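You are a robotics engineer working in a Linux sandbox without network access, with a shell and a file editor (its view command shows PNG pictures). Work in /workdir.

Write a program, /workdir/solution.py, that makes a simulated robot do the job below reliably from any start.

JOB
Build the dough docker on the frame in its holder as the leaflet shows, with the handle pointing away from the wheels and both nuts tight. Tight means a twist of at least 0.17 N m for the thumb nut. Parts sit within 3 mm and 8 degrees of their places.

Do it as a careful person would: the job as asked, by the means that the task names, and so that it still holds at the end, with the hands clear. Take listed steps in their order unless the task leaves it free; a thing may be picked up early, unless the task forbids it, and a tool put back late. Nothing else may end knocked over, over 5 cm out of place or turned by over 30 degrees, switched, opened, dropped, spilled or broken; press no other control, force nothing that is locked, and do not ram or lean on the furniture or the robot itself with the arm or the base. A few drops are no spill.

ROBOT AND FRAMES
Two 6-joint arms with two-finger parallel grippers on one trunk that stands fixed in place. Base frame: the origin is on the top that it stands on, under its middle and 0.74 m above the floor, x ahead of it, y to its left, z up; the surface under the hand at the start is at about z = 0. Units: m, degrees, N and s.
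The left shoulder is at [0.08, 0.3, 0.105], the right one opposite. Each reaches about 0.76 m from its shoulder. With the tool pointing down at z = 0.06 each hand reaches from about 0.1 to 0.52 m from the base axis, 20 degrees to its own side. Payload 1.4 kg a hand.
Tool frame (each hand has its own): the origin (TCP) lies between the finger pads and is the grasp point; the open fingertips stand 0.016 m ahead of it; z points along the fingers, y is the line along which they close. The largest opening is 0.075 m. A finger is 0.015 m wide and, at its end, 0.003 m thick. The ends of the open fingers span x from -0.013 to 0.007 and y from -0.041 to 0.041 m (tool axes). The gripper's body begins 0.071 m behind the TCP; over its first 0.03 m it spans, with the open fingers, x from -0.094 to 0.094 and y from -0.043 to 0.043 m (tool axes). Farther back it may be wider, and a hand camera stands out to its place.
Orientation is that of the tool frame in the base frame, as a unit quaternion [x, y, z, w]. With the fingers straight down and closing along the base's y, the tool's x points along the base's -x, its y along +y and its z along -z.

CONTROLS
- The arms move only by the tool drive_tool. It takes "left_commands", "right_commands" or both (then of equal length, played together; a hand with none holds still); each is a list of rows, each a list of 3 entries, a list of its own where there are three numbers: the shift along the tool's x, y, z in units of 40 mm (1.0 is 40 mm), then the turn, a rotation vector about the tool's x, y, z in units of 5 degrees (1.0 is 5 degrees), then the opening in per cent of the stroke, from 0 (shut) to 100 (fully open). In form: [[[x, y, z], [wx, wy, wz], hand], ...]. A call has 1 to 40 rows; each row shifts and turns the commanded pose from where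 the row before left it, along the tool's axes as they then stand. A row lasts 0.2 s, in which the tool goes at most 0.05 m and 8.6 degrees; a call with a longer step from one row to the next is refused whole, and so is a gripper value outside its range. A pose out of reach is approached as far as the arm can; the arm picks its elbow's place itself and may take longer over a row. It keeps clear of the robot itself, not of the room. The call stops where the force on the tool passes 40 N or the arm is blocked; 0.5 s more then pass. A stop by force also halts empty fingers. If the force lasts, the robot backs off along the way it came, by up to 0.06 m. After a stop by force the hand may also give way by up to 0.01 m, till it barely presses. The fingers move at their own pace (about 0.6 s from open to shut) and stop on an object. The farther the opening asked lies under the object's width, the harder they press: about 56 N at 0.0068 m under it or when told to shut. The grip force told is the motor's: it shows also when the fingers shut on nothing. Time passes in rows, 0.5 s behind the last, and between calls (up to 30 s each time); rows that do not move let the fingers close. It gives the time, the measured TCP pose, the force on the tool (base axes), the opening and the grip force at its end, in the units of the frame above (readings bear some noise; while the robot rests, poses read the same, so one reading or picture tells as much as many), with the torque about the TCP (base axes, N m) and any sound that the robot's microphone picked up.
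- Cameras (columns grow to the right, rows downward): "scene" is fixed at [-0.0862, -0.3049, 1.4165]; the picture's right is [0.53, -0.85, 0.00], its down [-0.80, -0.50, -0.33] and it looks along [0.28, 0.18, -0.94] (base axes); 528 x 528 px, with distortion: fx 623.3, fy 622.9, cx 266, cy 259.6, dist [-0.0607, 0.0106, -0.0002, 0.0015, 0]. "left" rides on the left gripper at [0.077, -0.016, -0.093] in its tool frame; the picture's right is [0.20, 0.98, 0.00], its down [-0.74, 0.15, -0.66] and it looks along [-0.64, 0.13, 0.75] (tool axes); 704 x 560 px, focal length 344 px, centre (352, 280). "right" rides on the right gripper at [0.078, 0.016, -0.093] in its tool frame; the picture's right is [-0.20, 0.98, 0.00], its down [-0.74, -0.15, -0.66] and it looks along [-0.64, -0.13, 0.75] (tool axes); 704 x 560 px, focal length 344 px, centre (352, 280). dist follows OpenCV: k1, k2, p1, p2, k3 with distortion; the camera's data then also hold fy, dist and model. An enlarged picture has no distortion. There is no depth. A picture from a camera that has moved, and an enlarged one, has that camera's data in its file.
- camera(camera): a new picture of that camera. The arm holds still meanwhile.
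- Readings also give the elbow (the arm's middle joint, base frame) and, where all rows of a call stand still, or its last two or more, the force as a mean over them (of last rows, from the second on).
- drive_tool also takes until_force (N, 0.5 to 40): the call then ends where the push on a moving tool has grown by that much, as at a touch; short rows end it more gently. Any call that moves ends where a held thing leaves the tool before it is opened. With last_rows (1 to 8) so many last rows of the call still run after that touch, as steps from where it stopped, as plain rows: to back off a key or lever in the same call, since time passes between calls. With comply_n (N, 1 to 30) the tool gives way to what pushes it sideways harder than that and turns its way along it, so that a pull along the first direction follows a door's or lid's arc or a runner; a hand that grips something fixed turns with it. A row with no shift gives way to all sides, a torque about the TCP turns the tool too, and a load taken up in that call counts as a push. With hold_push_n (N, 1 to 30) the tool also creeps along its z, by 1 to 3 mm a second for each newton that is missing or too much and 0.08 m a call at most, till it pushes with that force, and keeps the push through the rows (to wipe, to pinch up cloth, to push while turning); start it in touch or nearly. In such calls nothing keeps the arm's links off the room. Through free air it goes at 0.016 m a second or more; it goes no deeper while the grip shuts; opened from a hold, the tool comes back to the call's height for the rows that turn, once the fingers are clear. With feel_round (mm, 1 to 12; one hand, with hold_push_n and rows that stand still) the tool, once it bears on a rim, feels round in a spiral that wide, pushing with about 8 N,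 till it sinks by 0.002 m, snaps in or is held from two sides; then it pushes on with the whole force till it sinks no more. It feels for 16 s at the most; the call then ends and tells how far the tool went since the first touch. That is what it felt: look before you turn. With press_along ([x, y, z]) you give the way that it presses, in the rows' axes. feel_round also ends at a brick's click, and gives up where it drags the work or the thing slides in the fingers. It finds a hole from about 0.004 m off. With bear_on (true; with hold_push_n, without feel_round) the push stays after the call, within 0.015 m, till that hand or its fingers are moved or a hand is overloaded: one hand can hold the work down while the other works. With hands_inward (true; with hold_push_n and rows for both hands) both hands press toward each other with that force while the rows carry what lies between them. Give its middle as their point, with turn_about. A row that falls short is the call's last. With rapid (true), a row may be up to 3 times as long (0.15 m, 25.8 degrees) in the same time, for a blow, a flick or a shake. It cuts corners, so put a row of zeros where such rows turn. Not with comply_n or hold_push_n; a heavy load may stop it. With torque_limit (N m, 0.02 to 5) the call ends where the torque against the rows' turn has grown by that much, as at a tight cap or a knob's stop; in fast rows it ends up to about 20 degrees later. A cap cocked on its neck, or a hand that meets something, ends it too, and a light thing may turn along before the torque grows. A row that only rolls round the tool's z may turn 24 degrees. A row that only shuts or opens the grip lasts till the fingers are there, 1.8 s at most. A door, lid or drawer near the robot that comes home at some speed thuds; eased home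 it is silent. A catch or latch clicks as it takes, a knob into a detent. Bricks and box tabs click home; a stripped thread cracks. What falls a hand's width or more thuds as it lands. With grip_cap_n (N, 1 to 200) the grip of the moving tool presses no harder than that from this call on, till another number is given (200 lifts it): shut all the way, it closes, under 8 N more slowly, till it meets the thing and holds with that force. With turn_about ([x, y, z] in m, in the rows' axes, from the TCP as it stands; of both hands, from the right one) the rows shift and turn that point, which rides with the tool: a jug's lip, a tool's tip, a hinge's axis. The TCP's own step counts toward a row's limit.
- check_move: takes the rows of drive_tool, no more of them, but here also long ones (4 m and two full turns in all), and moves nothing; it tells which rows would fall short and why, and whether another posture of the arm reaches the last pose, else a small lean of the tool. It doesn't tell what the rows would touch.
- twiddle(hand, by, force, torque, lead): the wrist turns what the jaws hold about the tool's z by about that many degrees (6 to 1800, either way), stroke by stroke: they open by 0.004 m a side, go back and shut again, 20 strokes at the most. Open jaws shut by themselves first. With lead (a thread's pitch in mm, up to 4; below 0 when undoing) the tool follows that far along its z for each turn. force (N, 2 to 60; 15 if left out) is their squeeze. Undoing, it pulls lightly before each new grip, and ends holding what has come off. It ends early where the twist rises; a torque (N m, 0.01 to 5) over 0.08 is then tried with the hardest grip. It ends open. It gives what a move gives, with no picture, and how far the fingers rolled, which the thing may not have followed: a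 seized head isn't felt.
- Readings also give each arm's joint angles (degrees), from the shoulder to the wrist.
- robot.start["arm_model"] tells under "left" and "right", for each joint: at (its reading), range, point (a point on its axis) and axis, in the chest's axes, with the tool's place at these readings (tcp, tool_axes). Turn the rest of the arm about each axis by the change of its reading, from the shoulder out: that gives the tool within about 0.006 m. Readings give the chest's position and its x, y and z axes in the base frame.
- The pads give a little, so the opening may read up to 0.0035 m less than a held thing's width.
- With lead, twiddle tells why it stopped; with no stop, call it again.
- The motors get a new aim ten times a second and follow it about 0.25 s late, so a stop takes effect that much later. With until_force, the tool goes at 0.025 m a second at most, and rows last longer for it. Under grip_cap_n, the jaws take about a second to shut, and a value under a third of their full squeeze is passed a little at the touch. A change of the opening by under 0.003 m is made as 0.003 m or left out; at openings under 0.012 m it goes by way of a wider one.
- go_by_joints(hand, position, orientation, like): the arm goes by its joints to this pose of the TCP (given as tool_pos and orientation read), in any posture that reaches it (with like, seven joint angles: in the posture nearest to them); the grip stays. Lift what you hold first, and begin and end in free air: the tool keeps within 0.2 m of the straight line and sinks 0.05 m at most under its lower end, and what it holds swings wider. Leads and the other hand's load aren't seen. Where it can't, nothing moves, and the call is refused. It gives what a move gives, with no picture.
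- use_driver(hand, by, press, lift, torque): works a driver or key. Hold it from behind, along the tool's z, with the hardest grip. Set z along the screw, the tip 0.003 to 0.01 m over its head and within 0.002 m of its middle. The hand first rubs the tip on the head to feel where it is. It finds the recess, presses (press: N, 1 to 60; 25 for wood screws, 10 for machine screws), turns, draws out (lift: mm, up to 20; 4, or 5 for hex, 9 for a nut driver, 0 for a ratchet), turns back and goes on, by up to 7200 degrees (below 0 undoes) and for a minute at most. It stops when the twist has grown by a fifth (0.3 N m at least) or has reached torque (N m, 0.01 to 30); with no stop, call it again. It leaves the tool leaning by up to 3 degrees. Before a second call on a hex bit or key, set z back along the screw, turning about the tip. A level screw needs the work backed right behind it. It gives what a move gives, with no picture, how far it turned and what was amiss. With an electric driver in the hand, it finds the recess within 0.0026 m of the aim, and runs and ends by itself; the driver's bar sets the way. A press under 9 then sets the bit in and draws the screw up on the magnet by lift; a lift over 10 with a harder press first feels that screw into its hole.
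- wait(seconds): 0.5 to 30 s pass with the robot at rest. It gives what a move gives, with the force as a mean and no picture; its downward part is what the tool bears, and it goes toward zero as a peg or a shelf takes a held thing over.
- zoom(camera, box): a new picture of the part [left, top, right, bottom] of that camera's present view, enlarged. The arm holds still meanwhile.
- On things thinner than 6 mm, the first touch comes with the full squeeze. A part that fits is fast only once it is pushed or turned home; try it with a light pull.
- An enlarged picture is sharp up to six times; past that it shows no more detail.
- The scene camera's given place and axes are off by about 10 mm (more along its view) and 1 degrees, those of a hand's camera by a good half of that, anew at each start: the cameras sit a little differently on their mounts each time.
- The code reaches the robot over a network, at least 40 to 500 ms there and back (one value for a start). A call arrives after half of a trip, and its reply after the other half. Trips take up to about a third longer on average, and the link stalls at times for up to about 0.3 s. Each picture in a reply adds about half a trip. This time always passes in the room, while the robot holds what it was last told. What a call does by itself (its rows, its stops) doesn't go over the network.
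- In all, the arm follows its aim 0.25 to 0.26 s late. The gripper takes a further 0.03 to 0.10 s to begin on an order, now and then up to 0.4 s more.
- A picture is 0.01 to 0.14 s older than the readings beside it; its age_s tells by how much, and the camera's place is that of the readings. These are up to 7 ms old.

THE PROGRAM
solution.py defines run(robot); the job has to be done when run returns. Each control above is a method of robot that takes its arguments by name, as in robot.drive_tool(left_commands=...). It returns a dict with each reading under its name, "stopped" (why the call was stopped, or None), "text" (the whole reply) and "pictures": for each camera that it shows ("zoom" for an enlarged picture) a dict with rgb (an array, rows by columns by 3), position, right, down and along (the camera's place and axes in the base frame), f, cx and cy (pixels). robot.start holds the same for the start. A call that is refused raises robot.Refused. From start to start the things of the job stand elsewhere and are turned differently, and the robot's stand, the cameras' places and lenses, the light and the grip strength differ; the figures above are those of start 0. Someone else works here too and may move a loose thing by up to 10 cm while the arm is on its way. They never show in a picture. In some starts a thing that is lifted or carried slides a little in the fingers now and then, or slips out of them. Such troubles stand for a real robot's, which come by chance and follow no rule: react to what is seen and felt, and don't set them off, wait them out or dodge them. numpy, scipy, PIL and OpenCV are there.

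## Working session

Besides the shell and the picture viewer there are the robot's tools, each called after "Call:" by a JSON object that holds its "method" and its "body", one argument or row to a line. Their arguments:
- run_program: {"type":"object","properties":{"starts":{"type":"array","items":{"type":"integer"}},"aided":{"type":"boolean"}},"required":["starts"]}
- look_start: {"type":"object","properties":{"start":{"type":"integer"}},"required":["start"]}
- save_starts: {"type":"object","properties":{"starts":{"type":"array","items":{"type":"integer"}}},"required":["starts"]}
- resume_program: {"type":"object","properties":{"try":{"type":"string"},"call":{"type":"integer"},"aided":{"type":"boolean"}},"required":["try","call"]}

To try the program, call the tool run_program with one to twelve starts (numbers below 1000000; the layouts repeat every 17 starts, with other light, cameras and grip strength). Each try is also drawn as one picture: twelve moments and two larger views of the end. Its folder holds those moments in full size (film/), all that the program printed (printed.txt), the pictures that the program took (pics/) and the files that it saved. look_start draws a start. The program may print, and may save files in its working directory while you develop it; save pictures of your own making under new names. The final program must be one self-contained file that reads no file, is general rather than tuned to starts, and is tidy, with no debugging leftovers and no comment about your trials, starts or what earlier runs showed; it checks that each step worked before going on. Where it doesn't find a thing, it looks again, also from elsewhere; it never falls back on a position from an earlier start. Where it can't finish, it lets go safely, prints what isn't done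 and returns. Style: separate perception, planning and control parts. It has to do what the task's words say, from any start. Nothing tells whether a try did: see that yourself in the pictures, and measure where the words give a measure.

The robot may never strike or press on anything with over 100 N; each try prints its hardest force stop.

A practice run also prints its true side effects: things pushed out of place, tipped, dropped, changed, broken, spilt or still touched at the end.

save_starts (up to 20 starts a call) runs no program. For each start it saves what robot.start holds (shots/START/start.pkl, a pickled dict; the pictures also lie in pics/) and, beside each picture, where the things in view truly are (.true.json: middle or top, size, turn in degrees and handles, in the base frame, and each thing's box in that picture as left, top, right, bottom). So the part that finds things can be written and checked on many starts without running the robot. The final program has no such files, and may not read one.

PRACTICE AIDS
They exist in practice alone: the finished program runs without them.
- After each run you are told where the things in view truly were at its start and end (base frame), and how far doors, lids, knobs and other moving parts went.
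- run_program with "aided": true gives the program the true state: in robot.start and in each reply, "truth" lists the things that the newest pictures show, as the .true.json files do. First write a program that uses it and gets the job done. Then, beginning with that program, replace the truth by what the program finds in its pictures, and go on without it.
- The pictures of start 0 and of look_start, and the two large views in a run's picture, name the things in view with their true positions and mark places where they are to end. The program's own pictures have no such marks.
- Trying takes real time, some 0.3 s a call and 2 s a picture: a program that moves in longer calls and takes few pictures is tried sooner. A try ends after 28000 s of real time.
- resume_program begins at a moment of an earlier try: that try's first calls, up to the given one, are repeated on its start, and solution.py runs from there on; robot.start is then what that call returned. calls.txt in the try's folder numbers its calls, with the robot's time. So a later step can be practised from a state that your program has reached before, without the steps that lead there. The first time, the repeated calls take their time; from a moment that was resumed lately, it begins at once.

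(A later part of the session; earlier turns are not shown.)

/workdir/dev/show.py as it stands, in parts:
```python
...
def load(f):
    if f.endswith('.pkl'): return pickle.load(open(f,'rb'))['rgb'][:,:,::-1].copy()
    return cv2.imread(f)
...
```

```bash
cd /workdir/dev; cat build.py ed.py dv.py show.py t13.py; ls ../runs/007_start0 | head -80; ls ../runs; ls ../shots/0 ../shots/0/pics; cat ../runs/007_start0/truth.json | head -c 2500
```

```text
"""build.py final | build.py EXPERIMENT.py [RUN CALL]"""
import sys,glob,re,os
src=''.join(open(f).read() for f in sorted(glob.glob('/workdir/dev/src/*.py')))
if sys.argv[1]=='final':
    out=''.join(l for l in src.splitlines(True) if '# DBG' not in l).rstrip()+'\n'
else:
    out=src+open('/workdir/dev/hook.py').read()+open(sys.argv[1]).read()
    if len(sys.argv)>2:
        d=glob.glob('/workdir/runs/%s*'%sys.argv[2])[0]
        o=d
        while not os.path.exists(o+'/start.pkl'): o=re.search(r"ORIGIN = '(.*)/start.pkl'",open(o+'/solution.py').read()).group(1)
        out+="\nRESUME = '%s/cp/%04d.pkl'\nORIGIN = '%s/start.pkl'\n"%(d,int(sys.argv[3]),o); print(os.path.basename(d))
compile(out,'solution.py','exec'); open('/workdir/solution.py','w').write(out); print(len(out.splitlines()),'lines')
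def sub(f,a,b):
    f='/workdir/dev/src/'+f; s=open(f).read(); assert s.count(a)==1,(f,a,s.count(a)); open(f,'w').write(s.replace(a,b))
def between(f,a,b,new):
    f='/workdir/dev/src/'+f; s=open(f).read(); i=s.index(a); j=s.index(b,i) if b else len(s); open(f,'w').write(s[:i]+new+s[j:])
"""dev helpers: load the sources, pictures, overlays"""
import glob,pickle,json,sys,os
import numpy as np, cv2
from show import sheet
np.set_printoptions(precision=2,suppress=True,linewidth=170)
def load_src(g,upto='z'):
    for f in sorted(glob.glob('/workdir/dev/src/*.py')):
        if os.path.basename(f)[0]<=upto: exec(compile(open(f).read(),f,'exec'),g)
def pk(f): return pickle.load(open(f,'rb'))
def campose(d):
    R=np.column_stack([d['right'],d['down'],d['along']]); u,_,v=np.linalg.svd(R); T=np.eye(4); T[:3,:3]=u@v; T[:3,3]=d['position']; return T
def overlay(g,pic,items,scale=1,crop=None):
    im=cv2.resize(pic.rgb[:,:,::-1].copy(),None,fx=scale,fy=scale,interpolation=cv2.INTER_CUBIC)
    allp=[]
    for k,(shape,T) in enumerate(items):
        for _,P,n in g['visible_edges'](shape,[pic],T):
            U=(pic.project(P)+.5)*scale-.5; allp.append(U)
            for u in U: cv2.circle(im,(int(round(u[0]*16)),int(round(u[1]*16))),12,[(255,0,255),(0,255,255),(255,255,0)][k%3],-1,cv2.LINE_AA,4)
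    if crop and allp:
        U=np.vstack(allp); a=np.maximum(U.min(0)-crop,0).astype(int); b=(U.max(0)+crop).astype(int); im=im[a[1]:b[1],a[0]:b[0]]
    return im
def dbgview(g,f):
    d=pk(f); sh=g['Shape'](); sh.solids=d['blind']
    return d,g['View']([g['Picture'](*p) for p in d['pics']],sh)
def overlay(g,view,items,scale=1,crop=None,gamma=1):
    pic=view.pictures[0]; im=(255*(pic.rgb[:,:,::-1]/255.)**gamma).astype(np.uint8)
    im=cv2.resize(im,None,fx=scale,fy=scale,interpolation=cv2.INTER_CUBIC); allp=[]
    for k,(shape,T) in enumerate(items):
        for _,P,n in g['View']([pic],view.blind).edges(shape,T):
            U=(pic.project(P)+.5)*scale-.5; allp.append(U)
            for u in U: cv2.circle(im,(int(round(u[0]*16)),int(round(u[1]*16))),14,[(255,0,255),(0,255,255),(255,255,0)][k%3],-1,cv2.LINE_AA,4)
    if crop and allp:
        U=np.vstack(allp); a=np.maximum(U.min(0)-crop,0).astype(int); b=(U.max(0)+crop).astype(int); im=im[a[1]:b[1],a[0]:b[0]]
    return im
import sys,pickle,cv2,numpy as np
def load(f):
    if f.endswith('.pkl'): return pickle.load(open(f,'rb'))['rgb'][:,:,::-1].copy()
    return cv2.imread(f)
def sheet(files,out,cols=3,scale=1.0,flip=False):
    ims=[]
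    for f in files:
        im=load(f) if isinstance(f,str) else f[1]
        if flip: im=im[::-1,::-1].copy()
        if im.shape[:2]!=(560,704):
            k=min(560/im.shape[0],704/im.shape[1]); im=cv2.resize(im,None,fx=k,fy=k); c=np.zeros((560,704,3),np.uint8); c[:im.shape[0],:im.shape[1]]=im[:560,:704]; im=c
        im=cv2.resize(im,None,fx=scale,fy=scale,interpolation=cv2.INTER_AREA)
        cv2.putText(im,(f if isinstance(f,str) else f[0]).split('/')[-1][:40],(4,14),0,.5,(0,255,255),1); ims.append(im)
    while len(ims)%cols: ims.append(ims[0]*0)
    cv2.imwrite(out,np.vstack([np.hstack(ims[i:i+cols]) for i in range(0,len(ims),cols)]))
if __name__=='__main__':
    sheet(sys.argv[5:],sys.argv[1],int(sys.argv[2]),float(sys.argv[3]),int(sys.argv[4]))
from dv import *
load_src(globals(),'g')
import time
NAMES={'docker wheel':WHEEL,'spacer ring':RING,'long sleeve':SLEEVE,'docker handle':HANDLE,'top link':LINK,'thumb nut':NUT}
def true_pose(t):
    c=np.array(t['centre']); c[2]=0 if t['name']!='top link' else .012
    if t['name']=='docker handle': c=c-direction(float(t['yaw']))*.055
    if t['name']=='leaflet': return upright(c-direction(t['yaw']+90.)*.0965,t['yaw']+90)
    return upright(c,t['yaw'])
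def truth_of(n):
    T={}
    for f in glob.glob(f'/workdir/shots/{n}/pics/*.true.json'):
        j=json.load(open(f))
        for t in (j if isinstance(j,list) else j['things']): T[(t['name'],tuple(t['centre']))]=t
    if os.path.exists(f'/workdir/runs/007_start{n}/truth.json'): T={i:t for i,t in enumerate(json.load(open(f'/workdir/runs/007_start{n}/truth.json')))}
    return list(T.values())
def true_scene(T):
    s=Scene()
    for t in T:
        if t['name'] in NAMES: s.loose.append(Thing(NAMES[t['name']],true_pose(t)))
        if t['name']=='docker frame': s.frame=s.holder=true_pose(t)
        if t['name']=='leaflet': s.leaflet=true_pose(t)
        if t['name']=='top link': s.rest=raised(true_pose(t),-.012)
    return s
def park(a): return a.joints_for(tool_pose((.24,.42*a.outward,.22),30*a.outward,30))
def ht(T): return '%4.0f/%3.0f'%(heading_of(T[:3,1])-90 if 1 else 0, np.degrees(np.arctan2(T[:3,2]@np.cross(T[:3,1],UP),-T[2,2])))
if __name__=='__main__':
  for n in map(int,sys.argv[1:]):
    st=pk(f'/workdir/shots/{n}/start.pkl'); arms=[Arm(h,st) for h in ('left','right')]; s=true_scene(truth_of(n)); print('layout',n,len(s.loose),s.leaflet is not None)
    for step in leaflet_steps():
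      for k in range(4):
        t=time.time(); rooms=[Room(a,s,b,park(b)) for a,b in (arms,arms[::-1])]
        th=[x for x in s.loose if x.kind is step.kind]
        if not th: print('  missing',step.kind.name); break
        p=plan_transfer(rooms,th,step)
        if not p: print('  %-12s NONE'%step.kind.name,[x.pose[:2,3] for x in th],[mount_costs(r,step)[1].min().round(1) for r in rooms],[[pick_costs(r,x)[1].min().round(1) for r in rooms] for x in th]); s.loose.remove(th[0]); break
        if not p.mounts or p.cost>3 or step.kind in(HANDLE,LINK): print('  %-12s %-5s'%(step.kind.name,p.arm.side),p.thing.pose[:2,3],'pick',ht(p.pick),'put',ht(p.goal@p.grip),p.grip[:3,3].round(3)*1e3,'cost %.1f  %.1fs'%(p.cost,time.time()-t),'' if p.mounts else p.goal[:2,3])
        if p.mounts: s.loose.remove(p.thing); break
        p.thing.pose=p.goal
      s.mounted.append(Thing(step.kind,s.frame@step.seat))
calls.txt
film
film.png
left_f0.pkl
left_f0_z.pkl
left_f1.pkl
left_f1_z.pkl
left_f2.pkl
left_f2_z.pkl
left_f3.pkl
left_f3_z.pkl
left_f4.pkl
left_f4_z.pkl
left_f5.pkl
left_f5_z.pkl
left_half.pkl
left_half_z.pkl
left_open.pkl
left_open_z.pkl
left_s0.pkl
left_s1.pkl
left_s2.pkl
left_s3.pkl
left_s4.pkl
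left_s5.pkl
left_shut.pkl
left_shut_z.pkl
left_t0.pkl
left_t1.pkl
left_t2.pkl
log.txt
pics
printed.txt
right_f0.pkl
right_f0_z.pkl
right_f1.pkl
right_f1_z.pkl
right_f2.pkl
right_f2_z.pkl
right_f3.pkl
right_f3_z.pkl
right_f4.pkl
right_f4_z.pkl
right_f5.pkl
right_f5_z.pkl
right_half.pkl
right_half_z.pkl
right_open.pkl
right_open_z.pkl
right_s0.pkl
right_s1.pkl
right_s2.pkl
right_s3.pkl
right_s4.pkl
right_s5.pkl
right_shut.pkl
right_shut_z.pkl
right_t0.pkl
right_t1.pkl
right_t2.pkl
solution.py
truth.json
002_start0
003_start0
004_start0
005_start0
006_start102
006_start17
006_start34
006_start51
006_start68
006_start85
007_start0
007_start11
007_start13
007_start14
007_start15
007_start16
007_start2
007_start5
007_start7
007_start9
008_start0
008_start2
008_start7
008_start9
009_start0
009_start9
010_start0
011_start0
012_start0
013_start0
013_start9
014_start0
015_start0
016_start0
016_start11
016_start15
016_start7
017_start0
017_start15
017_start7
018_start0
018_start11
018_start7
../shots/0:
pics
start.pkl

../shots/0/pics:
000_left.json
000_left.png
000_left.true.json
000_right.json
000_right.png
000_right.true.json
000_scene.json
000_scene.png
000_scene.true.json
[{"name": "docker wheel", "centre": [0.524, -0.135, 0.007], "size": [0.056, 0.054, 0.014], "yaw": 58.0, "tilt": 0, "foot_top_z": [0.0, 0.014]}, {"name": "spacer ring", "centre": [0.41, 0.391, 0.005], "size": [0.023, 0.023, 0.01], "yaw": -180.0, "tilt": 0, "foot_top_z": [0.0, 0.01]}, {"name": "docker wheel", "centre": [0.266, 0.417, 0.007], "size": [0.056, 0.054, 0.014], "yaw": 150.0, "tilt": 0, "foot_top_z": [0.0, 0.014]}, {"name": "spacer ring", "centre": [0.305, 0.243, 0.005], "size": [0.023, 0.023, 0.01], "yaw": 13.0, "tilt": 0, "foot_top_z": [0.0, 0.01]}, {"name": "docker wheel", "centre": [0.233, 0.193,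 0.007], "size": [0.056, 0.054, 0.014], "yaw": 3.0, "tilt": 0, "foot_top_z": [0.0, 0.014]}, {"name": "spacer ring", "centre": [0.366, 0.233, 0.005], "size": [0.023, 0.023, 0.01], "yaw": -22.0, "tilt": 0, "foot_top_z": [0.0, 0.01]}, {"name": "docker wheel", "centre": [0.312, 0.147, 0.007], "size": [0.056, 0.054, 0.014], "yaw": -101.0, "tilt": 0, "foot_top_z": [0.0, 0.014]}, {"name": "spacer ring", "centre": [0.312, 0.311, 0.005], "size": [0.023, 0.023, 0.01], "yaw": 64.0, "tilt": 0, "foot_top_z": [0.0, 0.01]}, {"name": "docker wheel", "centre": [0.445, 0.131, 0.007], "size": [0.056, 0.054, 0.014], "yaw": -150.0, "tilt": 0, "foot_top_z": [0.0, 0.014]}, {"name": "long sleeve", "centre": [0.366, -0.412, 0.021], "size": [0.023, 0.023, 0.043], "yaw": -48.0, "tilt": 0, "foot_top_z": [0.0, 0.043]}, {"name": "long sleeve", "centre": [0.593, -0.406, 0.021], "size": [0.023, 0.023, 0.043], "yaw": -81.0, "tilt": 0, "foot_top_z": [0.0, 0.043]}, {"name": "docker handle", "centre": [0.405, -0.136, 0.013], "size": [0.138, 0.026, 0.026], "yaw": 98.0, "tilt": 0, "foot_top_z": [0.0, 0.026]}, {"name": "top link", "centre": [0.345, -0.22, 0.016], "size": [0.08, 0.028, 0.008], "yaw": -90.0, "tilt": 0, "foot_top_z": [0.012, 0.02]}, {"name": "thumb nut", "centre": [0.501, -0.296, 0.009], "size": [0.024, 0.024, 0.017], "yaw": 165.0, "tilt": 0, "foot_top_z": [0.0, 0.017]}, {"name": "thumb nut", "centre": [0.287, -0.088, 0.009], "size": [0.024, 0.024, 0.017], "yaw": 102.0, "tilt": 0, "foot_top_z": [0.0, 0.017]}, {"name": "docker frame", "centre": [0.45, -0.01, 0.081], "size": [0.08, 0.028, 0.137], "yaw": -90.0, "tilt": 0, "foot_top_z": [0.013, 0.15]}, {"name": "leaflet", "centre": [0.688, -0.044, 0.133], "size": [0.42, 0.193, 0.265], "yaw": -90.0, "tilt": 0, "foot_top_z": [0.0, 0.265]}]
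```

```bash
cd /workdir/dev; cat exp3.py; cat lib0.py | head -80; R=../runs/007_start2; python show.py /tmp/s.png 4 0.6 1 $R/left_open.pkl $R/left_s{0,1,2,3,4,5}.pkl $R/left_t0.pkl $R/right_open.pkl $R/right_s{0,1,2,3,4,5}.pkl $R/right_t0.pkl; cat $R/left_s0.pkl | head -c 0; python -c "
import pickle;d=pickle.load(open('$R/left_s0.pkl','rb'));print({k:(v if k!='rgb' else v.shape) for k,v in d.items()})"; cat ../shots/0/pics/000_scene.json
```

```text
def run(robot):
    sys.stdout=open('log.txt','w',buffering=1)
    b=Bot(robot); out=[]
    rng=np.random.default_rng(1)
    for h,s in (('left',1),('right',-1)):
        b.joints(h,[.36,.08*s,.2],tool_rot(-30*s,40),fix=False)
        q0=ik(h,*b.pose(h)); cur=[np.zeros(6)]
        def play(offs,tag):
            path=[fk(h,q0+o) for o in [cur[0]]+list(offs)]; cur[0]=offs[-1]
            r=b.drive(h,b.rows(h,path)); out.append(dict(h=h,tag=tag,cmd=cur[0].copy(),q=ik(h,*b.pose(h))-q0,F=r[h+'_wrist_force'],T=r[h+'_wrist_torque'],t=r['clock'],q0=q0))
        u=np.array([.15,.15,.15,.3,.3,.3])
        for k in list(range(1,9))+list(range(7,-9,-1))+list(range(-7,1)): play([u*k],'step')
        for i in range(6):
            o=rng.normal(size=6)*u*2
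            play([o+u*a for a in (2.5,5,-4.5,4,-3.5,3,-2.5,2,-1.5,1,0)],'dither1')
        for i in range(6):
            o=rng.normal(size=6)*u*2
            play([o+u*a for a in (3,5,0,-4,-4,3,3,-2,-2,1,1,0)],'dither2')
        for i in range(6):
            o=rng.normal(size=6)*u*2
            play([o+u*a for a in (-3,-6,-6,-4,-2,0)],'oneway')
        play([cur[0]]*10,'rest')
        b.joints(h,[.3,.35*s,.2],tool_rot(0,30),fix=False)
        pickle.dump(out,open('fric.pkl','wb'))
import numpy as np, time, os, sys, pickle
from scipy.spatial.transform import Rotation as Rot
L1,L2,L3,OX,OZ,BEND=0.264,0.2522,0.0739,0.044,0.1664,13.75
def tool_rot(yaw,tilt):
    return (Rot.from_euler('z',yaw,degrees=True)*Rot.from_euler('y',180-tilt,degrees=True)).as_matrix()
def ik(side,p,R):
    s=1 if side=='left' else -1
    W=np.asarray(p)-R@[OX,0,OZ]-[0.06,0.3*s,0.105]
    az=np.arctan2(W[1],W[0]); r=np.hypot(W[0],W[1])-0.02
    c,sn=np.cos(az),np.sin(az)
    Q=np.array([[c,sn,0],[-sn,c,0],[0,0,1]])@R
    z=Q[:,2]
    pitch=np.arctan2(z[0],z[2])%(2*np.pi)
    side_a=np.arcsin(np.clip(z[1],-1,1))
    a,b=r-L3*np.sin(pitch),W[2]-L3*np.cos(pitch)
    d=np.hypot(a,b)
    ce=(d*d-L1*L1-L2*L2)/(2*L1*L2)
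    if abs(ce)>1: return None
    e=np.arccos(ce)
    q2=np.arctan2(a,b)-np.arctan2(L2*np.sin(e),L1+L2*np.cos(e))
    q4=e+np.radians(BEND); q5=pitch-q2-q4
    x0=np.array([np.cos(pitch),0,-np.sin(pitch)]); y0=np.cross(z,x0)
    roll=np.arctan2(Q[:,0]@y0,Q[:,0]@x0)
    return np.degrees([az,q2,q4,q5,side_a,roll])
def fk(side,q):
    s=1 if side=='left' else -1
    az,q2,q4,q5,sa,roll=np.radians(q)
    f=q2+q4-np.radians(BEND); pitch=q2+q4+q5
    r=0.02+L1*np.sin(q2)+L2*np.sin(f)+L3*np.sin(pitch); h=L1*np.cos(q2)+L2*np.cos(f)+L3*np.cos(pitch)
    R=(Rot.from_euler('ZYX',[az,pitch,-sa])*Rot.from_euler('z',roll)).as_matrix()
    return np.array([0.06+r*np.cos(az),0.3*s+r*np.sin(az),0.105+h])+R@[OX,0,OZ],R
LO=np.array([-148,-88,2,-88,-88,-118]);HI=np.array([148,118,175,88,88,118])
def ok(side,p,R,m=1):
    q=ik(side,p,R)
    return q is not None and (q>LO+m).all() and (q<HI-m).all() and q[2]>BEND+8
class Bot:
    def __init__(s,robot):
        s.r=robot; s.last=robot.start; s.open={'left':100,'right':100}; s.n=0; s.log=[]
    def pose(s,h): return np.array(s.last[h+'_tool_pos']),Rot.from_quat(s.last[h+'_orientation']).as_matrix()
    def rows(s,h,path):
        out=[]
        for (p0,R0),(p1,R1) in zip(path[:-1],path[1:]):
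            out.append([(R0.T@(p1-p0)/0.04).tolist(),(Rot.from_matrix(R0.T@R1).as_rotvec(degrees=True)/5).tolist(),s.open[h]])
        return out
    def drive(s,h,rows,**kw):
        for i in range(0,len(rows),40):
            s.last=s.r.drive_tool(**{h+'_commands':rows[i:i+40]},**kw)
            if s.last['stopped']: print('STOP',s.last['stopped']); break
        return s.last
    def line(s,h,p,R=None,step=0.03,rest=1,**kw):
        p0,R0=s.pose(h); p=np.array(p,float); R=R0 if R is None else R
        w=Rot.from_matrix(R0.T@R).as_rotvec()
        n=int(max(np.linalg.norm(p-p0)/step,np.degrees(np.linalg.norm(w))/7))+1
        path=[(p0+(p-p0)*t,R0@Rot.from_rotvec(w*t).as_matrix()) for t in list(np.linspace(0,1,n+1))+[1]*rest]
        return s.drive(h,s.rows(h,path),**kw)
    def joints(s,h,p,R,fix=True):
        assert ok(h,p,R),(h,p,ik(h,p,R))
        q0=ik(h,*s.pose(h)); q1=ik(h,p,R)
        for n in range(1,100):
            path=[fk(h,q0+(q1-q0)*t) for t in np.linspace(0,1,n+1)]
            rows=s.rows(h,path)
            if max(np.linalg.norm(r[0]) for r in rows)<1 and max(np.linalg.norm(r[1]) for r in rows)<1.6: break
        s.drive(h,rows)
        e=s.pose(h); print('moved',h,np.round((e[0]-p)*1e3,1),np.round(Rot.from_matrix(e[1]@R.T).as_rotvec(degrees=True),1))
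        if fix: s.line(h,p,R)
    def grip(s,h,o,**kw):
        s.open[h]=o; return s.drive(h,[[[0,0,0],[0,0,0],o]]*2,**kw)
    def save(s,name,p,r):
        p=dict(p); p['readings']={k:v for k,v in s.last.items() if k not in('pictures','text')}; p['truth']=r.get('truth')
        pickle.dump(p,open(name+'.pkl','wb')); return p
    def cam(s,c,name):
        r=s.r.camera(camera=c); return s.save(name,r['pictures'][c],r)
    def zoom(s,c,pic,P,k,name):
        d=np.array(P)-pic['position']; z=d@pic['along']
        u,v=pic['cx']+pic['f']*(d@pic['right'])/z,pic['cy']+pic['f']*(d@pic['down'])/z
        H,W=pic['rgb'].shape[:2]; w,hh=W/k/2,H/k/2
        u=np.clip(u,w,W-w); v=np.clip(v,hh,H-hh)
        r=s.r.zoom(camera=c,box=[int(u-w),int(v-hh),int(u+w),int(v+hh)]); return s.save(name,r['pictures']['zoom'],r)
{'position': array([0.2984, 0.3062, 0.2308]), 'right': array([-0.249 ,  0.9662, -0.0662]), 'down': array([0.4603, 0.1783, 0.8698]), 'along': array([ 0.8522,  0.1861, -0.489 ]), 'f': 344.4, 'cx': 352.0, 'cy': 280.0, 'age_s': 0.039, 'rgb': (560, 704, 3), 'readings': {'stopped': None, 'clock': 6.9, 'left_tool_pos': [0.4011, 0.3286, 0.1694], 'left_orientation': [-0.029, 0.985, 0.007, 0.172], 'left_wrist_force': [5.6, 0.7, 4.0], 'left_wrist_torque': [-0.05, 0.13, -0.01], 'left_width': 0.0, 'left_grip_force': 40.2, 'left_joint angles': [-4.8, 7.3, 0.0, 86.5, 66.3, 89.7, -1.4], 'left_elbow': [0.113, 0.3039, 0.3671], 'right_tool_pos': [0.3975, -0.2968, 0.1223], 'right_orientation': [-0.002, 1.0, 0.003, -0.01], 'right_wrist_force': [-0.8, 0.0, -0.1], 'right_wrist_torque': [-0.01, -0.01, -0.02], 'right_width': 0.075, 'right_grip_force': 0.0, 'right_joint angles': [0.4, 25.8, 0.0, 73.6, 81.8, 89.7, 0.2], 'right_elbow': [0.195, -0.2991, 0.3431], "left joints allow a turn about the tool's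 z of": [120.0, -120.0], 'chest position': [0.0001, 0.0, 0.1049], 'chest axes': [[1.0, 0.0, 0.0], [0.0, 1.0, 0.0], [0.0, 0.0, 1.0]]}, 'truth': [{'name': 'docker wheel', 'centre': [0.209, 0.034, 0.007], 'size': [0.056, 0.054, 0.014], 'yaw': -1.0, 'tilt': 0, 'foot_top_z': [0.0, 0.014]}, {'name': 'spacer ring', 'centre': [0.138, 0.292, 0.005], 'size': [0.023, 0.023, 0.01], 'yaw': -110.0, 'tilt': 0, 'foot_top_z': [0.0, 0.01]}, {'name': 'docker wheel', 'centre': [0.48, 0.365, 0.007], 'size': [0.056, 0.054, 0.014], 'yaw': -99.0, 'tilt': 0, 'foot_top_z': [0.0, 0.014]}, {'name': 'spacer ring', 'centre': [0.398, 0.061, 0.005], 'size': [0.023, 0.023, 0.01], 'yaw': 18.0, 'tilt': 0, 'foot_top_z': [0.0, 0.01]}, {'name': 'docker wheel', 'centre': [0.348, 0.356, 0.007], 'size': [0.056, 0.054, 0.014], 'yaw': 142.0, 'tilt': 0, 'foot_top_z': [0.0, 0.014]}, {'name': 'spacer ring', 'centre': [0.211, 0.278, 0.005], 'size': [0.023, 0.023, 0.01], 'yaw': 140.0, 'tilt': 0, 'foot_top_z': [0.0, 0.01]}, {'name': 'docker wheel', 'centre': [0.338, 0.129, 0.007], 'size': [0.056, 0.054, 0.014], 'yaw': -152.0, 'tilt': 0, 'foot_top_z': [0.0, 0.014]}, {'name': 'spacer ring', 'centre': [0.292, -0.027, 0.005], 'size': [0.023, 0.023, 0.01], 'yaw': 66.0, 'tilt': 0, 'foot_top_z': [0.0, 0.01]}, {'name': 'docker wheel', 'centre': [0.128, 0.101, 0.007], 'size': [0.056, 0.054, 0.014], 'yaw': -113.0, 'tilt': 0, 'foot_top_z': [0.0, 0.014]}, {'name': 'long sleeve', 'centre': [0.454, 0.063, 0.021], 'size': [0.023, 0.023, 0.043], 'yaw': -34.0, 'tilt': 0, 'foot_top_z': [0.0, 0.043]}, {'name': 'docker handle', 'centre': [0.191, -0.117, 0.013], 'size': [0.138, 0.026, 0.026], 'yaw': -165.0, 'tilt': 0, 'foot_top_z': [0.0, 0.026]}, {'name': 'top link', 'centre': [0.297, -0.265, 0.016], 'size': [0.08, 0.028, 0.008], 'yaw': -88.0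, 'tilt': 0, 'foot_top_z': [0.012, 0.02]}, {'name': 'thumb nut', 'centre': [0.423, -0.342, 0.009], 'size': [0.024, 0.024, 0.017], 'yaw': 23.0, 'tilt': 0, 'foot_top_z': [0.0, 0.017]}, {'name': 'thumb nut', 'centre': [0.427, -0.183, 0.009], 'size': [0.024, 0.024, 0.017], 'yaw': 138.0, 'tilt': 0, 'foot_top_z': [0.0, 0.017]}, {'name': 'docker frame', 'centre': [0.4, -0.06, 0.081], 'size': [0.08, 0.028, 0.137], 'yaw': -90.0, 'tilt': 0, 'foot_top_z': [0.013, 0.15]}, {'name': 'leaflet', 'centre': [0.637, -0.056, 0.133], 'size': [0.42, 0.193, 0.265], 'yaw': -89.0, 'tilt': 0, 'foot_top_z': [0.0, 0.265]}], 'hand': 'left'}
{"position": [-0.0862, -0.3049, 1.4165], "right": [0.5305, -0.8477, 0.0], "down": [-0.7988, -0.4999, -0.3347], "along": [0.2837, 0.1776, -0.9423], "f": 623.3, "cx": 266.0, "cy": 259.6, "fy": 622.9, "dist": [-0.0607, 0.0106, -0.0002, 0.0015, 0], "model": "radial", "age_s": 0.072}
```

View /tmp/s.png

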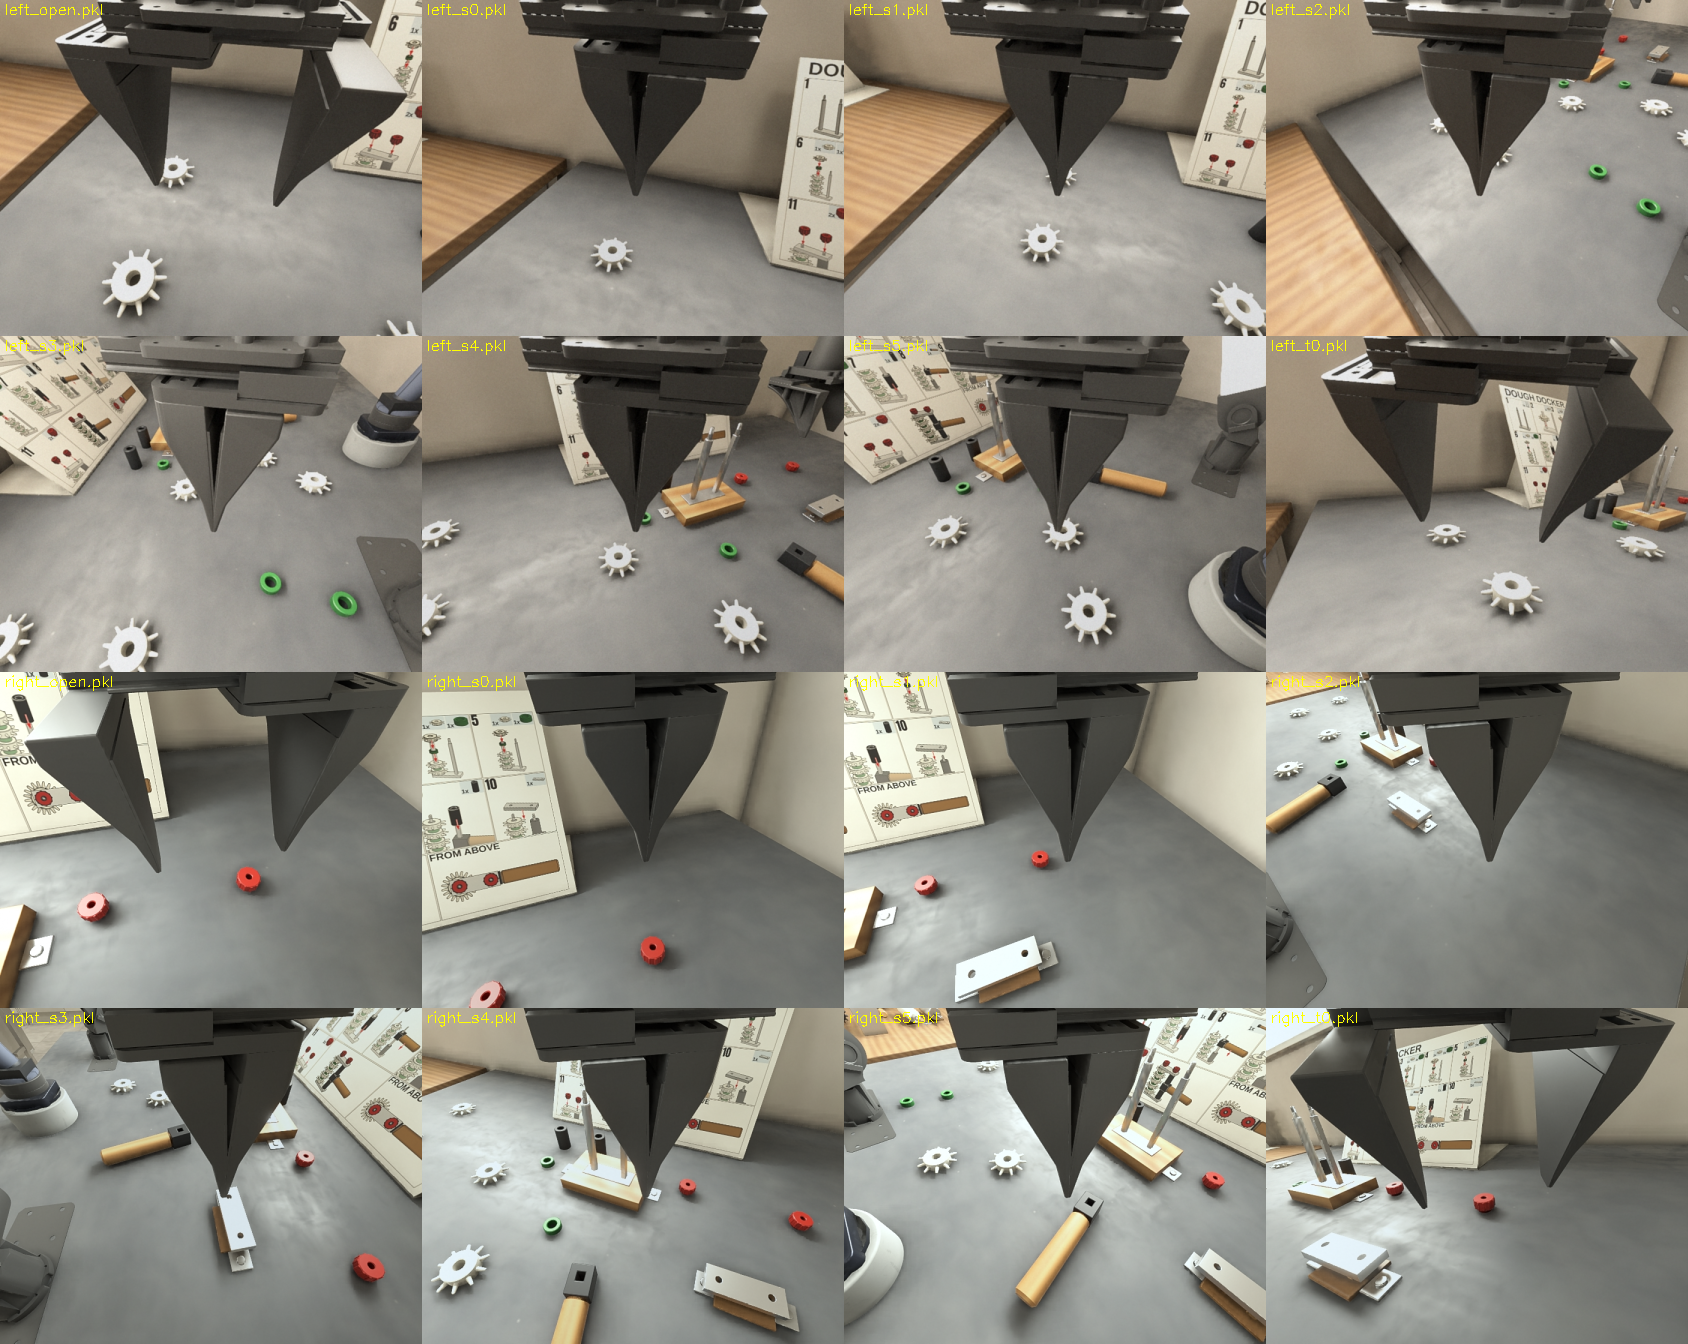

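```bash
cd /workdir/dev; cat x4.py; sed -n 1,200p ../runs/016_start7/log.txt | cut -c1-220 | head -90; R=../runs/007_start; python show.py /tmp/s.png 4 0.6 1 $R{0,5,7,9,11,13,14,15,16}/right_s5.pkl $R{0,5,7,9,11,13,16}/right_s1.pkl
```

```text
def experiment(job, state):
    step = leaflet_steps()[-2]; hand = job.hands[1]; job.park(job.hands[0])
    nut = min([t for t in job.scene.loose if t.kind is NUT], key=lambda t: t.pose[0, 3])
    k = list(range(-50, 61, 5)).index(45); grip = grips(NUT)[0][k]
    picks, costs = pick_costs(job.room(hand), nut); note(costs[k], ht(picks[k]))
    job.take(hand, Transfer(hand.arm, nut, grip, picks[k], None, True, 0))
    frame = job.scene.frame
    def tool_at(height, heading):
        T = upright(carried(frame, (step.x * MM, 0, height * MM)), 0) @ inverse(hand.hold)
        return turned_about(T, carried(frame, (step.x * MM, 0, 0)), turn(UP * (heading - (heading_of(T[:3, 1]) - 90))))
    job.go(hand, tool_at(STUD_TOP + 15, 85))
    frame = job.aim_at_post(hand, hand.tool @ hand.hold)
    hand.glide(tool_at(STUD_TOP + 4, 85), .3); hand.settle(tool_at(STUD_TOP + 4, 85), point=hand.hold[:3, 3])
    frame = job.aim_at_post(hand, hand.tool @ hand.hold)
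    hand.settle(tool_at(STUD_TOP + 3, 85), point=hand.hold[:3, 3])
    job.scene.frame = frame
    checkpoint(job, 'over')
    for h in (150, 148, 146, 144):
        hand.follow(hand.line(tool_at(h, 85)), .2)
        note(h, (hand.tool - tool_at(h, 85))[:3, 3] / MM, hand.reply['right_wrist_force'], tru('nut', 'link', 'frame'))
    job.aim_at_post(hand, hand.tool @ hand.hold)
    z = ((hand.tool @ hand.hold)[2, 3] - frame[2, 3]) / MM; note('z', z)
    for stroke in range(5):
        hand.follow([hand.arm.joints_for(tool_at(z - 2, a)) for a in np.linspace(85, -15, 21)][1:], .8)
        note('turned', (hand.tool - tool_at(z - 2, -15))[:3, 3] / MM, ht(hand.tool), hand.reply['right_wrist_force'], hand.reply['right_wrist_torque'], tru('nut', 'link', 'frame'))
        job.aim_at_post(hand, hand.tool @ hand.hold)
        hand.open_to(34)
        note('opened', tru('nut', 'link', 'frame'))
        hand.follow([hand.arm.joints_for(tool_at(z, a)) for a in np.linspace(-15, 85, 21)], 1)
        hand.open_to(0, GRIP_FORCE)
        note('shut', hand.opening, (hand.tool - tool_at(z, 85))[:3, 3] / MM, tru('nut', 'link', 'frame'))
   6     3 mount left 0.66 [-0.91  0.69  3.43]
  12     6 mount right 0.65 [10.01 -1.32 -7.36]
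  26    31 known ['wheel', 'spacer ring', 'wheel', 'spacer ring', 'wheel', 'spacer ring', 'wheel', 'spacer ring', 'wheel', 'sleeve', 'sleeve', 'handle', 'top link', 'thumb nut', 'thumb nut']
  29    34 calib left 0.77 774
  32    37 calib left 0.75 795
  35    40 calib left 0.45 360
  38    44 calib left 0.65 407
  41    47 calib left 0.5 350
  41    47 errors [ 0.   -0.02  0.66 -0.2   2.1  -1.63  0.   -0.   -0.92 -0.25 -0.34 -0.06] [453.72 -60.31 -89.64]
  45    55 calib right 0.79 792
  48    57 calib right 0.76 846
  51    60 calib right 0.74 445
  54    65 calib right 0.68 454
  57    68 calib right 0.62 403
  57    68 errors [ 0.02  0.06 -0.12 -3.44 -1.25  3.77  0.08  0.19 -1.02  0.06 -0.09 -0.01] [452.08 -61.07 -89.94]
  58    72 checkpoint ready 58
  58    72 PLAN top link on both studs, 112 mm up left [ 0.34 -0.27] -90/50 -90/50 3.3 True
  60    77 sight top link 0.79 229 [-1.06 -2.47  1.24] 0.25 est-true [-1.04 -2.46  1.24] yaw 0.1 true tilt 0 est 0.2
  61    80    settle [-0.4   0.84 -2.93]
  62    81    settle [-1.3   0.27 -3.72]
  63    82    settle [ 1.71  0.33 -1.04]
  65    84 gripped 27.0 21.1
  67    86 held 0.71 62 [ 3.55  2.07 -4.53] [0.04 7.29 2.17] est-true [ 0.84 -4.55 -3.03] yaw 2.1 true tilt 0 est 7.4
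  68    90 lookout 68 10/40 [[ 0.32 -0.08  0.18]]
  70    93 held 0.8 76 [-1.92 -0.26  0.35] [-0.08 -0.62  0.05] est-true [ 2.48 -2.8  -5.78] yaw 2.4 true tilt 8 est 1.2
  70    93 frame 0.49 226 [ -5.01   2.32 175.28] est-true [ 1.14 -1.47 -0.6 ] yaw 0.1 true tilt 0 est 0.6
  71    93 watch 0.56 0.3 402 [ -6.13   4.84 174.4 ]
  71    93 fused [ -5.01   2.32 175.28] true mid [ -6.    0.  184.5] tilt 8 frame tilt 0
  72    95    settle [-1.16 -1.34 -3.23]
  73    96    settle [-0.94  0.1   1.21]
  74    97    settle [0.37 0.06 0.01]
  75    97 held 0.71 76 [ 1.37 -0.41  0.92] [ 0.46 -0.38 -1.29] est-true [ 1.37 -2.75 -4.29] yaw 0.9 true tilt 6 est 1.0
  75    97 frame 0.48 252 [  1.62  -0.2  154.57] est-true [ 1.16 -1.25 -0.36] yaw 0.1 true tilt 0 est 0.4
  76    97 watch 0.55 0.34 372 [ -0.06   5.8  154.42]
  76    97 fused [  0.54   0.87 154.97] true mid [  0.   -1.  162.5] tilt 6 frame tilt 0
  77    98    settle [-0.17  0.16 -2.52]
  78    99    settle [-0.45 -0.37  0.05]
  79   100 146 [ 0.05 -0.15 -0.51] link [448 -59 153] y-91 t6 | frame [450 -60  81] y-90 t0
  80   101 141 [-1.07  0.32 -1.49] link [449 -60 150] y-91 t6 | frame [450 -60  81] y-90 t0
  81   102 136 [-0.35  0.56 -0.4 ] link [449 -60 144] y-91 t6 | frame [450 -60  81] y-90 t0
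  82   103 132 [-1.38  0.03 -0.78] link [449 -60 140] y-91 t6 | frame [450 -60  81] y-90 t0
  83   103 held 0.76 63 [ 0.28  0.24 -0.09] [-0.15  0.32  0.33] est-true [ 2.18 -2.9  -4.95] yaw 1.5 true tilt 6 est 0.7
  83   103 frame 0.53 221 [  2.71   0.33 132.23] est-true [ 1.15  0.04 -0.68] yaw 1.9 true tilt 0 est 0.5
  84   103 watch 0.58 0.31 331 [ -0.41   3.98 132.45]
  84   103 fused [ -0.07   1.47 132.75] true mid [  0.   -1.  140.5] tilt 6 frame tilt 0
  86   106 link [450 -60 136] y-91 t2 | frame [450 -60  81] y-90 t0
  86   106 checkpoint ready 86
  86   106 PLAN thumb nut on the round post, 120 mm up right [ 0.53 -0.28] -9/45 90/45 6.1 True
  89   114 sight thumb nut 0.58 293 [-0.94 -3.06 -0.45] 1.51 est-true [-1.14 -2.96 -0.95] yaw -0.0 true tilt 0 est 1.5
  90   116    settle [1.71 0.27 0.01]
  91   117    settle [-0.53 -0.13 -0.79]
  92   119 gripped 22.6 21.2
  94   120 held 0.6 298 [ 0.26 -0.12 -2.13] [-0.55 -0.14 -0.03] est-true [-0.46 -0.56 -1.25] yaw -0.0 true tilt 0 est 1.2
  95   125 lookout 75 -10/40 [[ 0.31 -0.01  0.18]]
  97   128 held 0.55 303 [-1.33 -0.06  0.21] [ 0.14 -0.67 -0.  ] est-true [ 0.52 -0.17  0.79] yaw 0.0 true tilt 1 est 1.0
  97   128 frame 0.68 266 [-23.12   0.65 170.27] est-true [ 0.87  4.53 -0.36] yaw -0.3 true tilt 0 est 2.4
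  98   128 watch 0.47 0.53 285 [-24.53   3.22 169.66]
  98   128 fused [-24.73   0.83 169.91] true mid [-24.    1.  178.5] tilt 1 frame tilt 0
  99   130    settle [ 1.25 -0.08 -1.05]
 100   131    settle [-0.84  1.59 -0.77]
 101   132    settle [ 0.58 -0.84  0.12]
 103   133 held 0.55 305 [ 0.53 -0.09 -0.15] [ 0.01  0.69 -0.04] est-true [ 1.77 -0.95  0.22] yaw -0.0 true tilt 1 est 2.1
 103   133 frame 0.63 330 [-26.2   -0.56 153.9 ] est-true [ 1.17  3.08 -0.67] yaw -0.6 true tilt 0 est 2.3
 104   133 watch 0.39 0.53 284 [-27.     1.9  153.79]
 104   133 fused [-27.17  -0.42 153.91] true mid [-27.   -1.  162.5] tilt 1 frame tilt 0
 105   135    settle [-0.86  0.77 -0.93]
 106   136    settle [-0.64  0.69  0.64]
 107   136    settle [ 0.54 -0.31 -0.05]
 108   137 checkpoint over 108
 109   138 149 [-0.1   0.53  1.18] [-8.1, -0.9, -3.7] link [450 -61 136] y-91 t2 | nut [450 -35 156] y27 t2 | frame [450 -60  81] y-90 t0
 110   139 147 [-0.1   0.5  -0.46] [3.5, 1.1, 1.3] link [450 -61 136] y-90 t3 | nut [450 -35 156] y27 t1 | frame [450 -61  82] y-90 t0
 111   141 145 [-1.38 -0.3  -1.76] [1.3, 1.5, 0.4] link [451 -60 136] y-91 t2 | nut [451 -34 155] y26 t0 | frame [450 -60  81] y-91 t0
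 112   141 held 0.53 292 [-0.24  0.32 -0.  ] [0.78 2.11 0.01] est-true [ 1.48 -1.26  0.5 ] yaw -0.0 true tilt 0 est 0.6
 112   141 frame 0.64 321 [-24.48  -0.26 147.12] est-true [ 1.88  3.01 -0.56] yaw 0.1 true tilt 0 est 2.4
 113   141 watch 0.44 0.55 278 [-25.43   4.26 146.52]
 113   141 fused [-25.77  -0.07 147.07] true mid [-26.    0.5 155.5] tilt 0 frame tilt 0
 113   141 z 147.7
 114   145 costs [0.9 0.8 0.7 0.5 0.4 0.3 0.2 0.2 0.1 0.1 0.  0.  0.  0.  0.1 0.1 0.2 0.2 0.3 0.4 0.5 0.6 0.7 0.9 2.9 inf inf inf inf inf inf inf inf inf inf inf inf inf inf inf]
 115   150 turned 120 None [-1.43  5.56 -3.15] 22.1 [-4.2, -7.3, -4.7] [0.04, -0.01, 0.07] nut [448 -33 155] y-96 t0 | frame [449 -60  82] y-90 t1
 117   155 back None 147.7 [ 1.99  3.06 -0.5 ] 33.1 [-6.7, -0.9, -2.6] [-0.06, 0.0, -0.08] nut [473 -24 155] y-95 t10 | frame [461 -55  85] y-90 t10
 118   162 turned 120 None [ 0.42  1.39 -2.  ] 0.2 [-6.5, -9.8, -5.5] [-0.04, -0.05, 0.05] nut [461 -34 155] y-96 t5 | frame [455 -60  82] y-90 t5
 120   167 back None 147.7 [ 1.8   2.65 -0.22] 33.4 [-6.9, -1.0, -3.0] [-0.05, 0.0, -0.04] nut [473 -23 156] y-96 t10 | frame [461 -55  85] y-90 t10
 121   173 turned 120 None [ 1.22  2.17 -1.35] 0.0 [-5.5, -9.0, -5.1] [0.07, 0.05, 0.03] nut [480 -34 154] y-97 t12 | frame [464 -60  83] y-90 t12
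 123   178 back None 147.7 [ 0.62  1.05 -1.82] 33.0 [-7.7, 0.1, -3.7] [-0.04, -0.07, -0.07] nut [480 -34 154] y-97 t12 | frame [464 -60  83] y-90 t12
 124   184 turned 120 None [ 1.06  0.87 -0.72] 0.0 [-5.4, -7.2, -3.5] [0.05, 0.06, 0.05] nut [480 -34 154] y-97 t12 | frame [464 -60  83] y-90 t12
 125   189 back None 147.28 [ 0.67 -0.03 -0.96] 33.0 [-7.7, -0.9, -4.3] [-0.02, -0.04, -0.1] nut [480 -34 154] y-97 t12 | frame [464 -60  83] y-90 t12
 126   196 turned 120 None [ 0.98  1.28 -1.09] 0.0 [-5.4, -10.3, -5.8] [-0.04, -0.04, 0.09] nut [480 -34 154] y-97 t12 | frame [464 -60  83] y-90 t12
 127   201 back None 147.25 [ 1.46 -0.45 -2.2 ] 33.0 [1.1, 0.7, 0.8] [-0.08, 0.03, -0.05] nut [480 -34 154] y-97 t12 | frame [464 -60  83] y-90 t12
 128   207 turned 120 None [ 0.64  0.75 -1.69] 0.0 [-4.8, -7.8, -3.8] [0.06, 0.03, 0.02] nut [480 -34 154] y-97 t12 | frame [464 -60  83] y-90 t12
 129   212 back None 147.25 [ 1.66 -0.87 -2.02] 33.0 [-0.1, 0.3, -0.5] [0.02, 0.03, 0.02] nut [480 -34 154] y-97 t12 | frame [464 -60  83] y-90 t12Traceback (most recent call last):
  File "/workdir/dev/show.py", line 17, in <module>
    sheet(sys.argv[5:],sys.argv[1],int(sys.argv[2]),float(sys.argv[3]),int(sys.argv[4]))
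    ~~~~~^^^^^^^^^^^^^^^^^^^^^^^^^^^^^^^^^^^^^^^^^^^^^^^^^^^^^^^^^^^^^^^^^^^^^^^^^^^^^^^
  File "/workdir/dev/show.py", line 8, in sheet
    im=load(f) if isinstance(f,str) else f[1]
       ~~~~^^^
  File "/workdir/dev/show.py", line 3, in load
    if f.endswith('.pkl'): return pickle.load(open(f,'rb'))['rgb'][:,:,::-1].copy()
                                              ~~~~^^^^^^^^
FileNotFoundError: [Errno 2] No such file or directory: '/right_s5.pkl'
```

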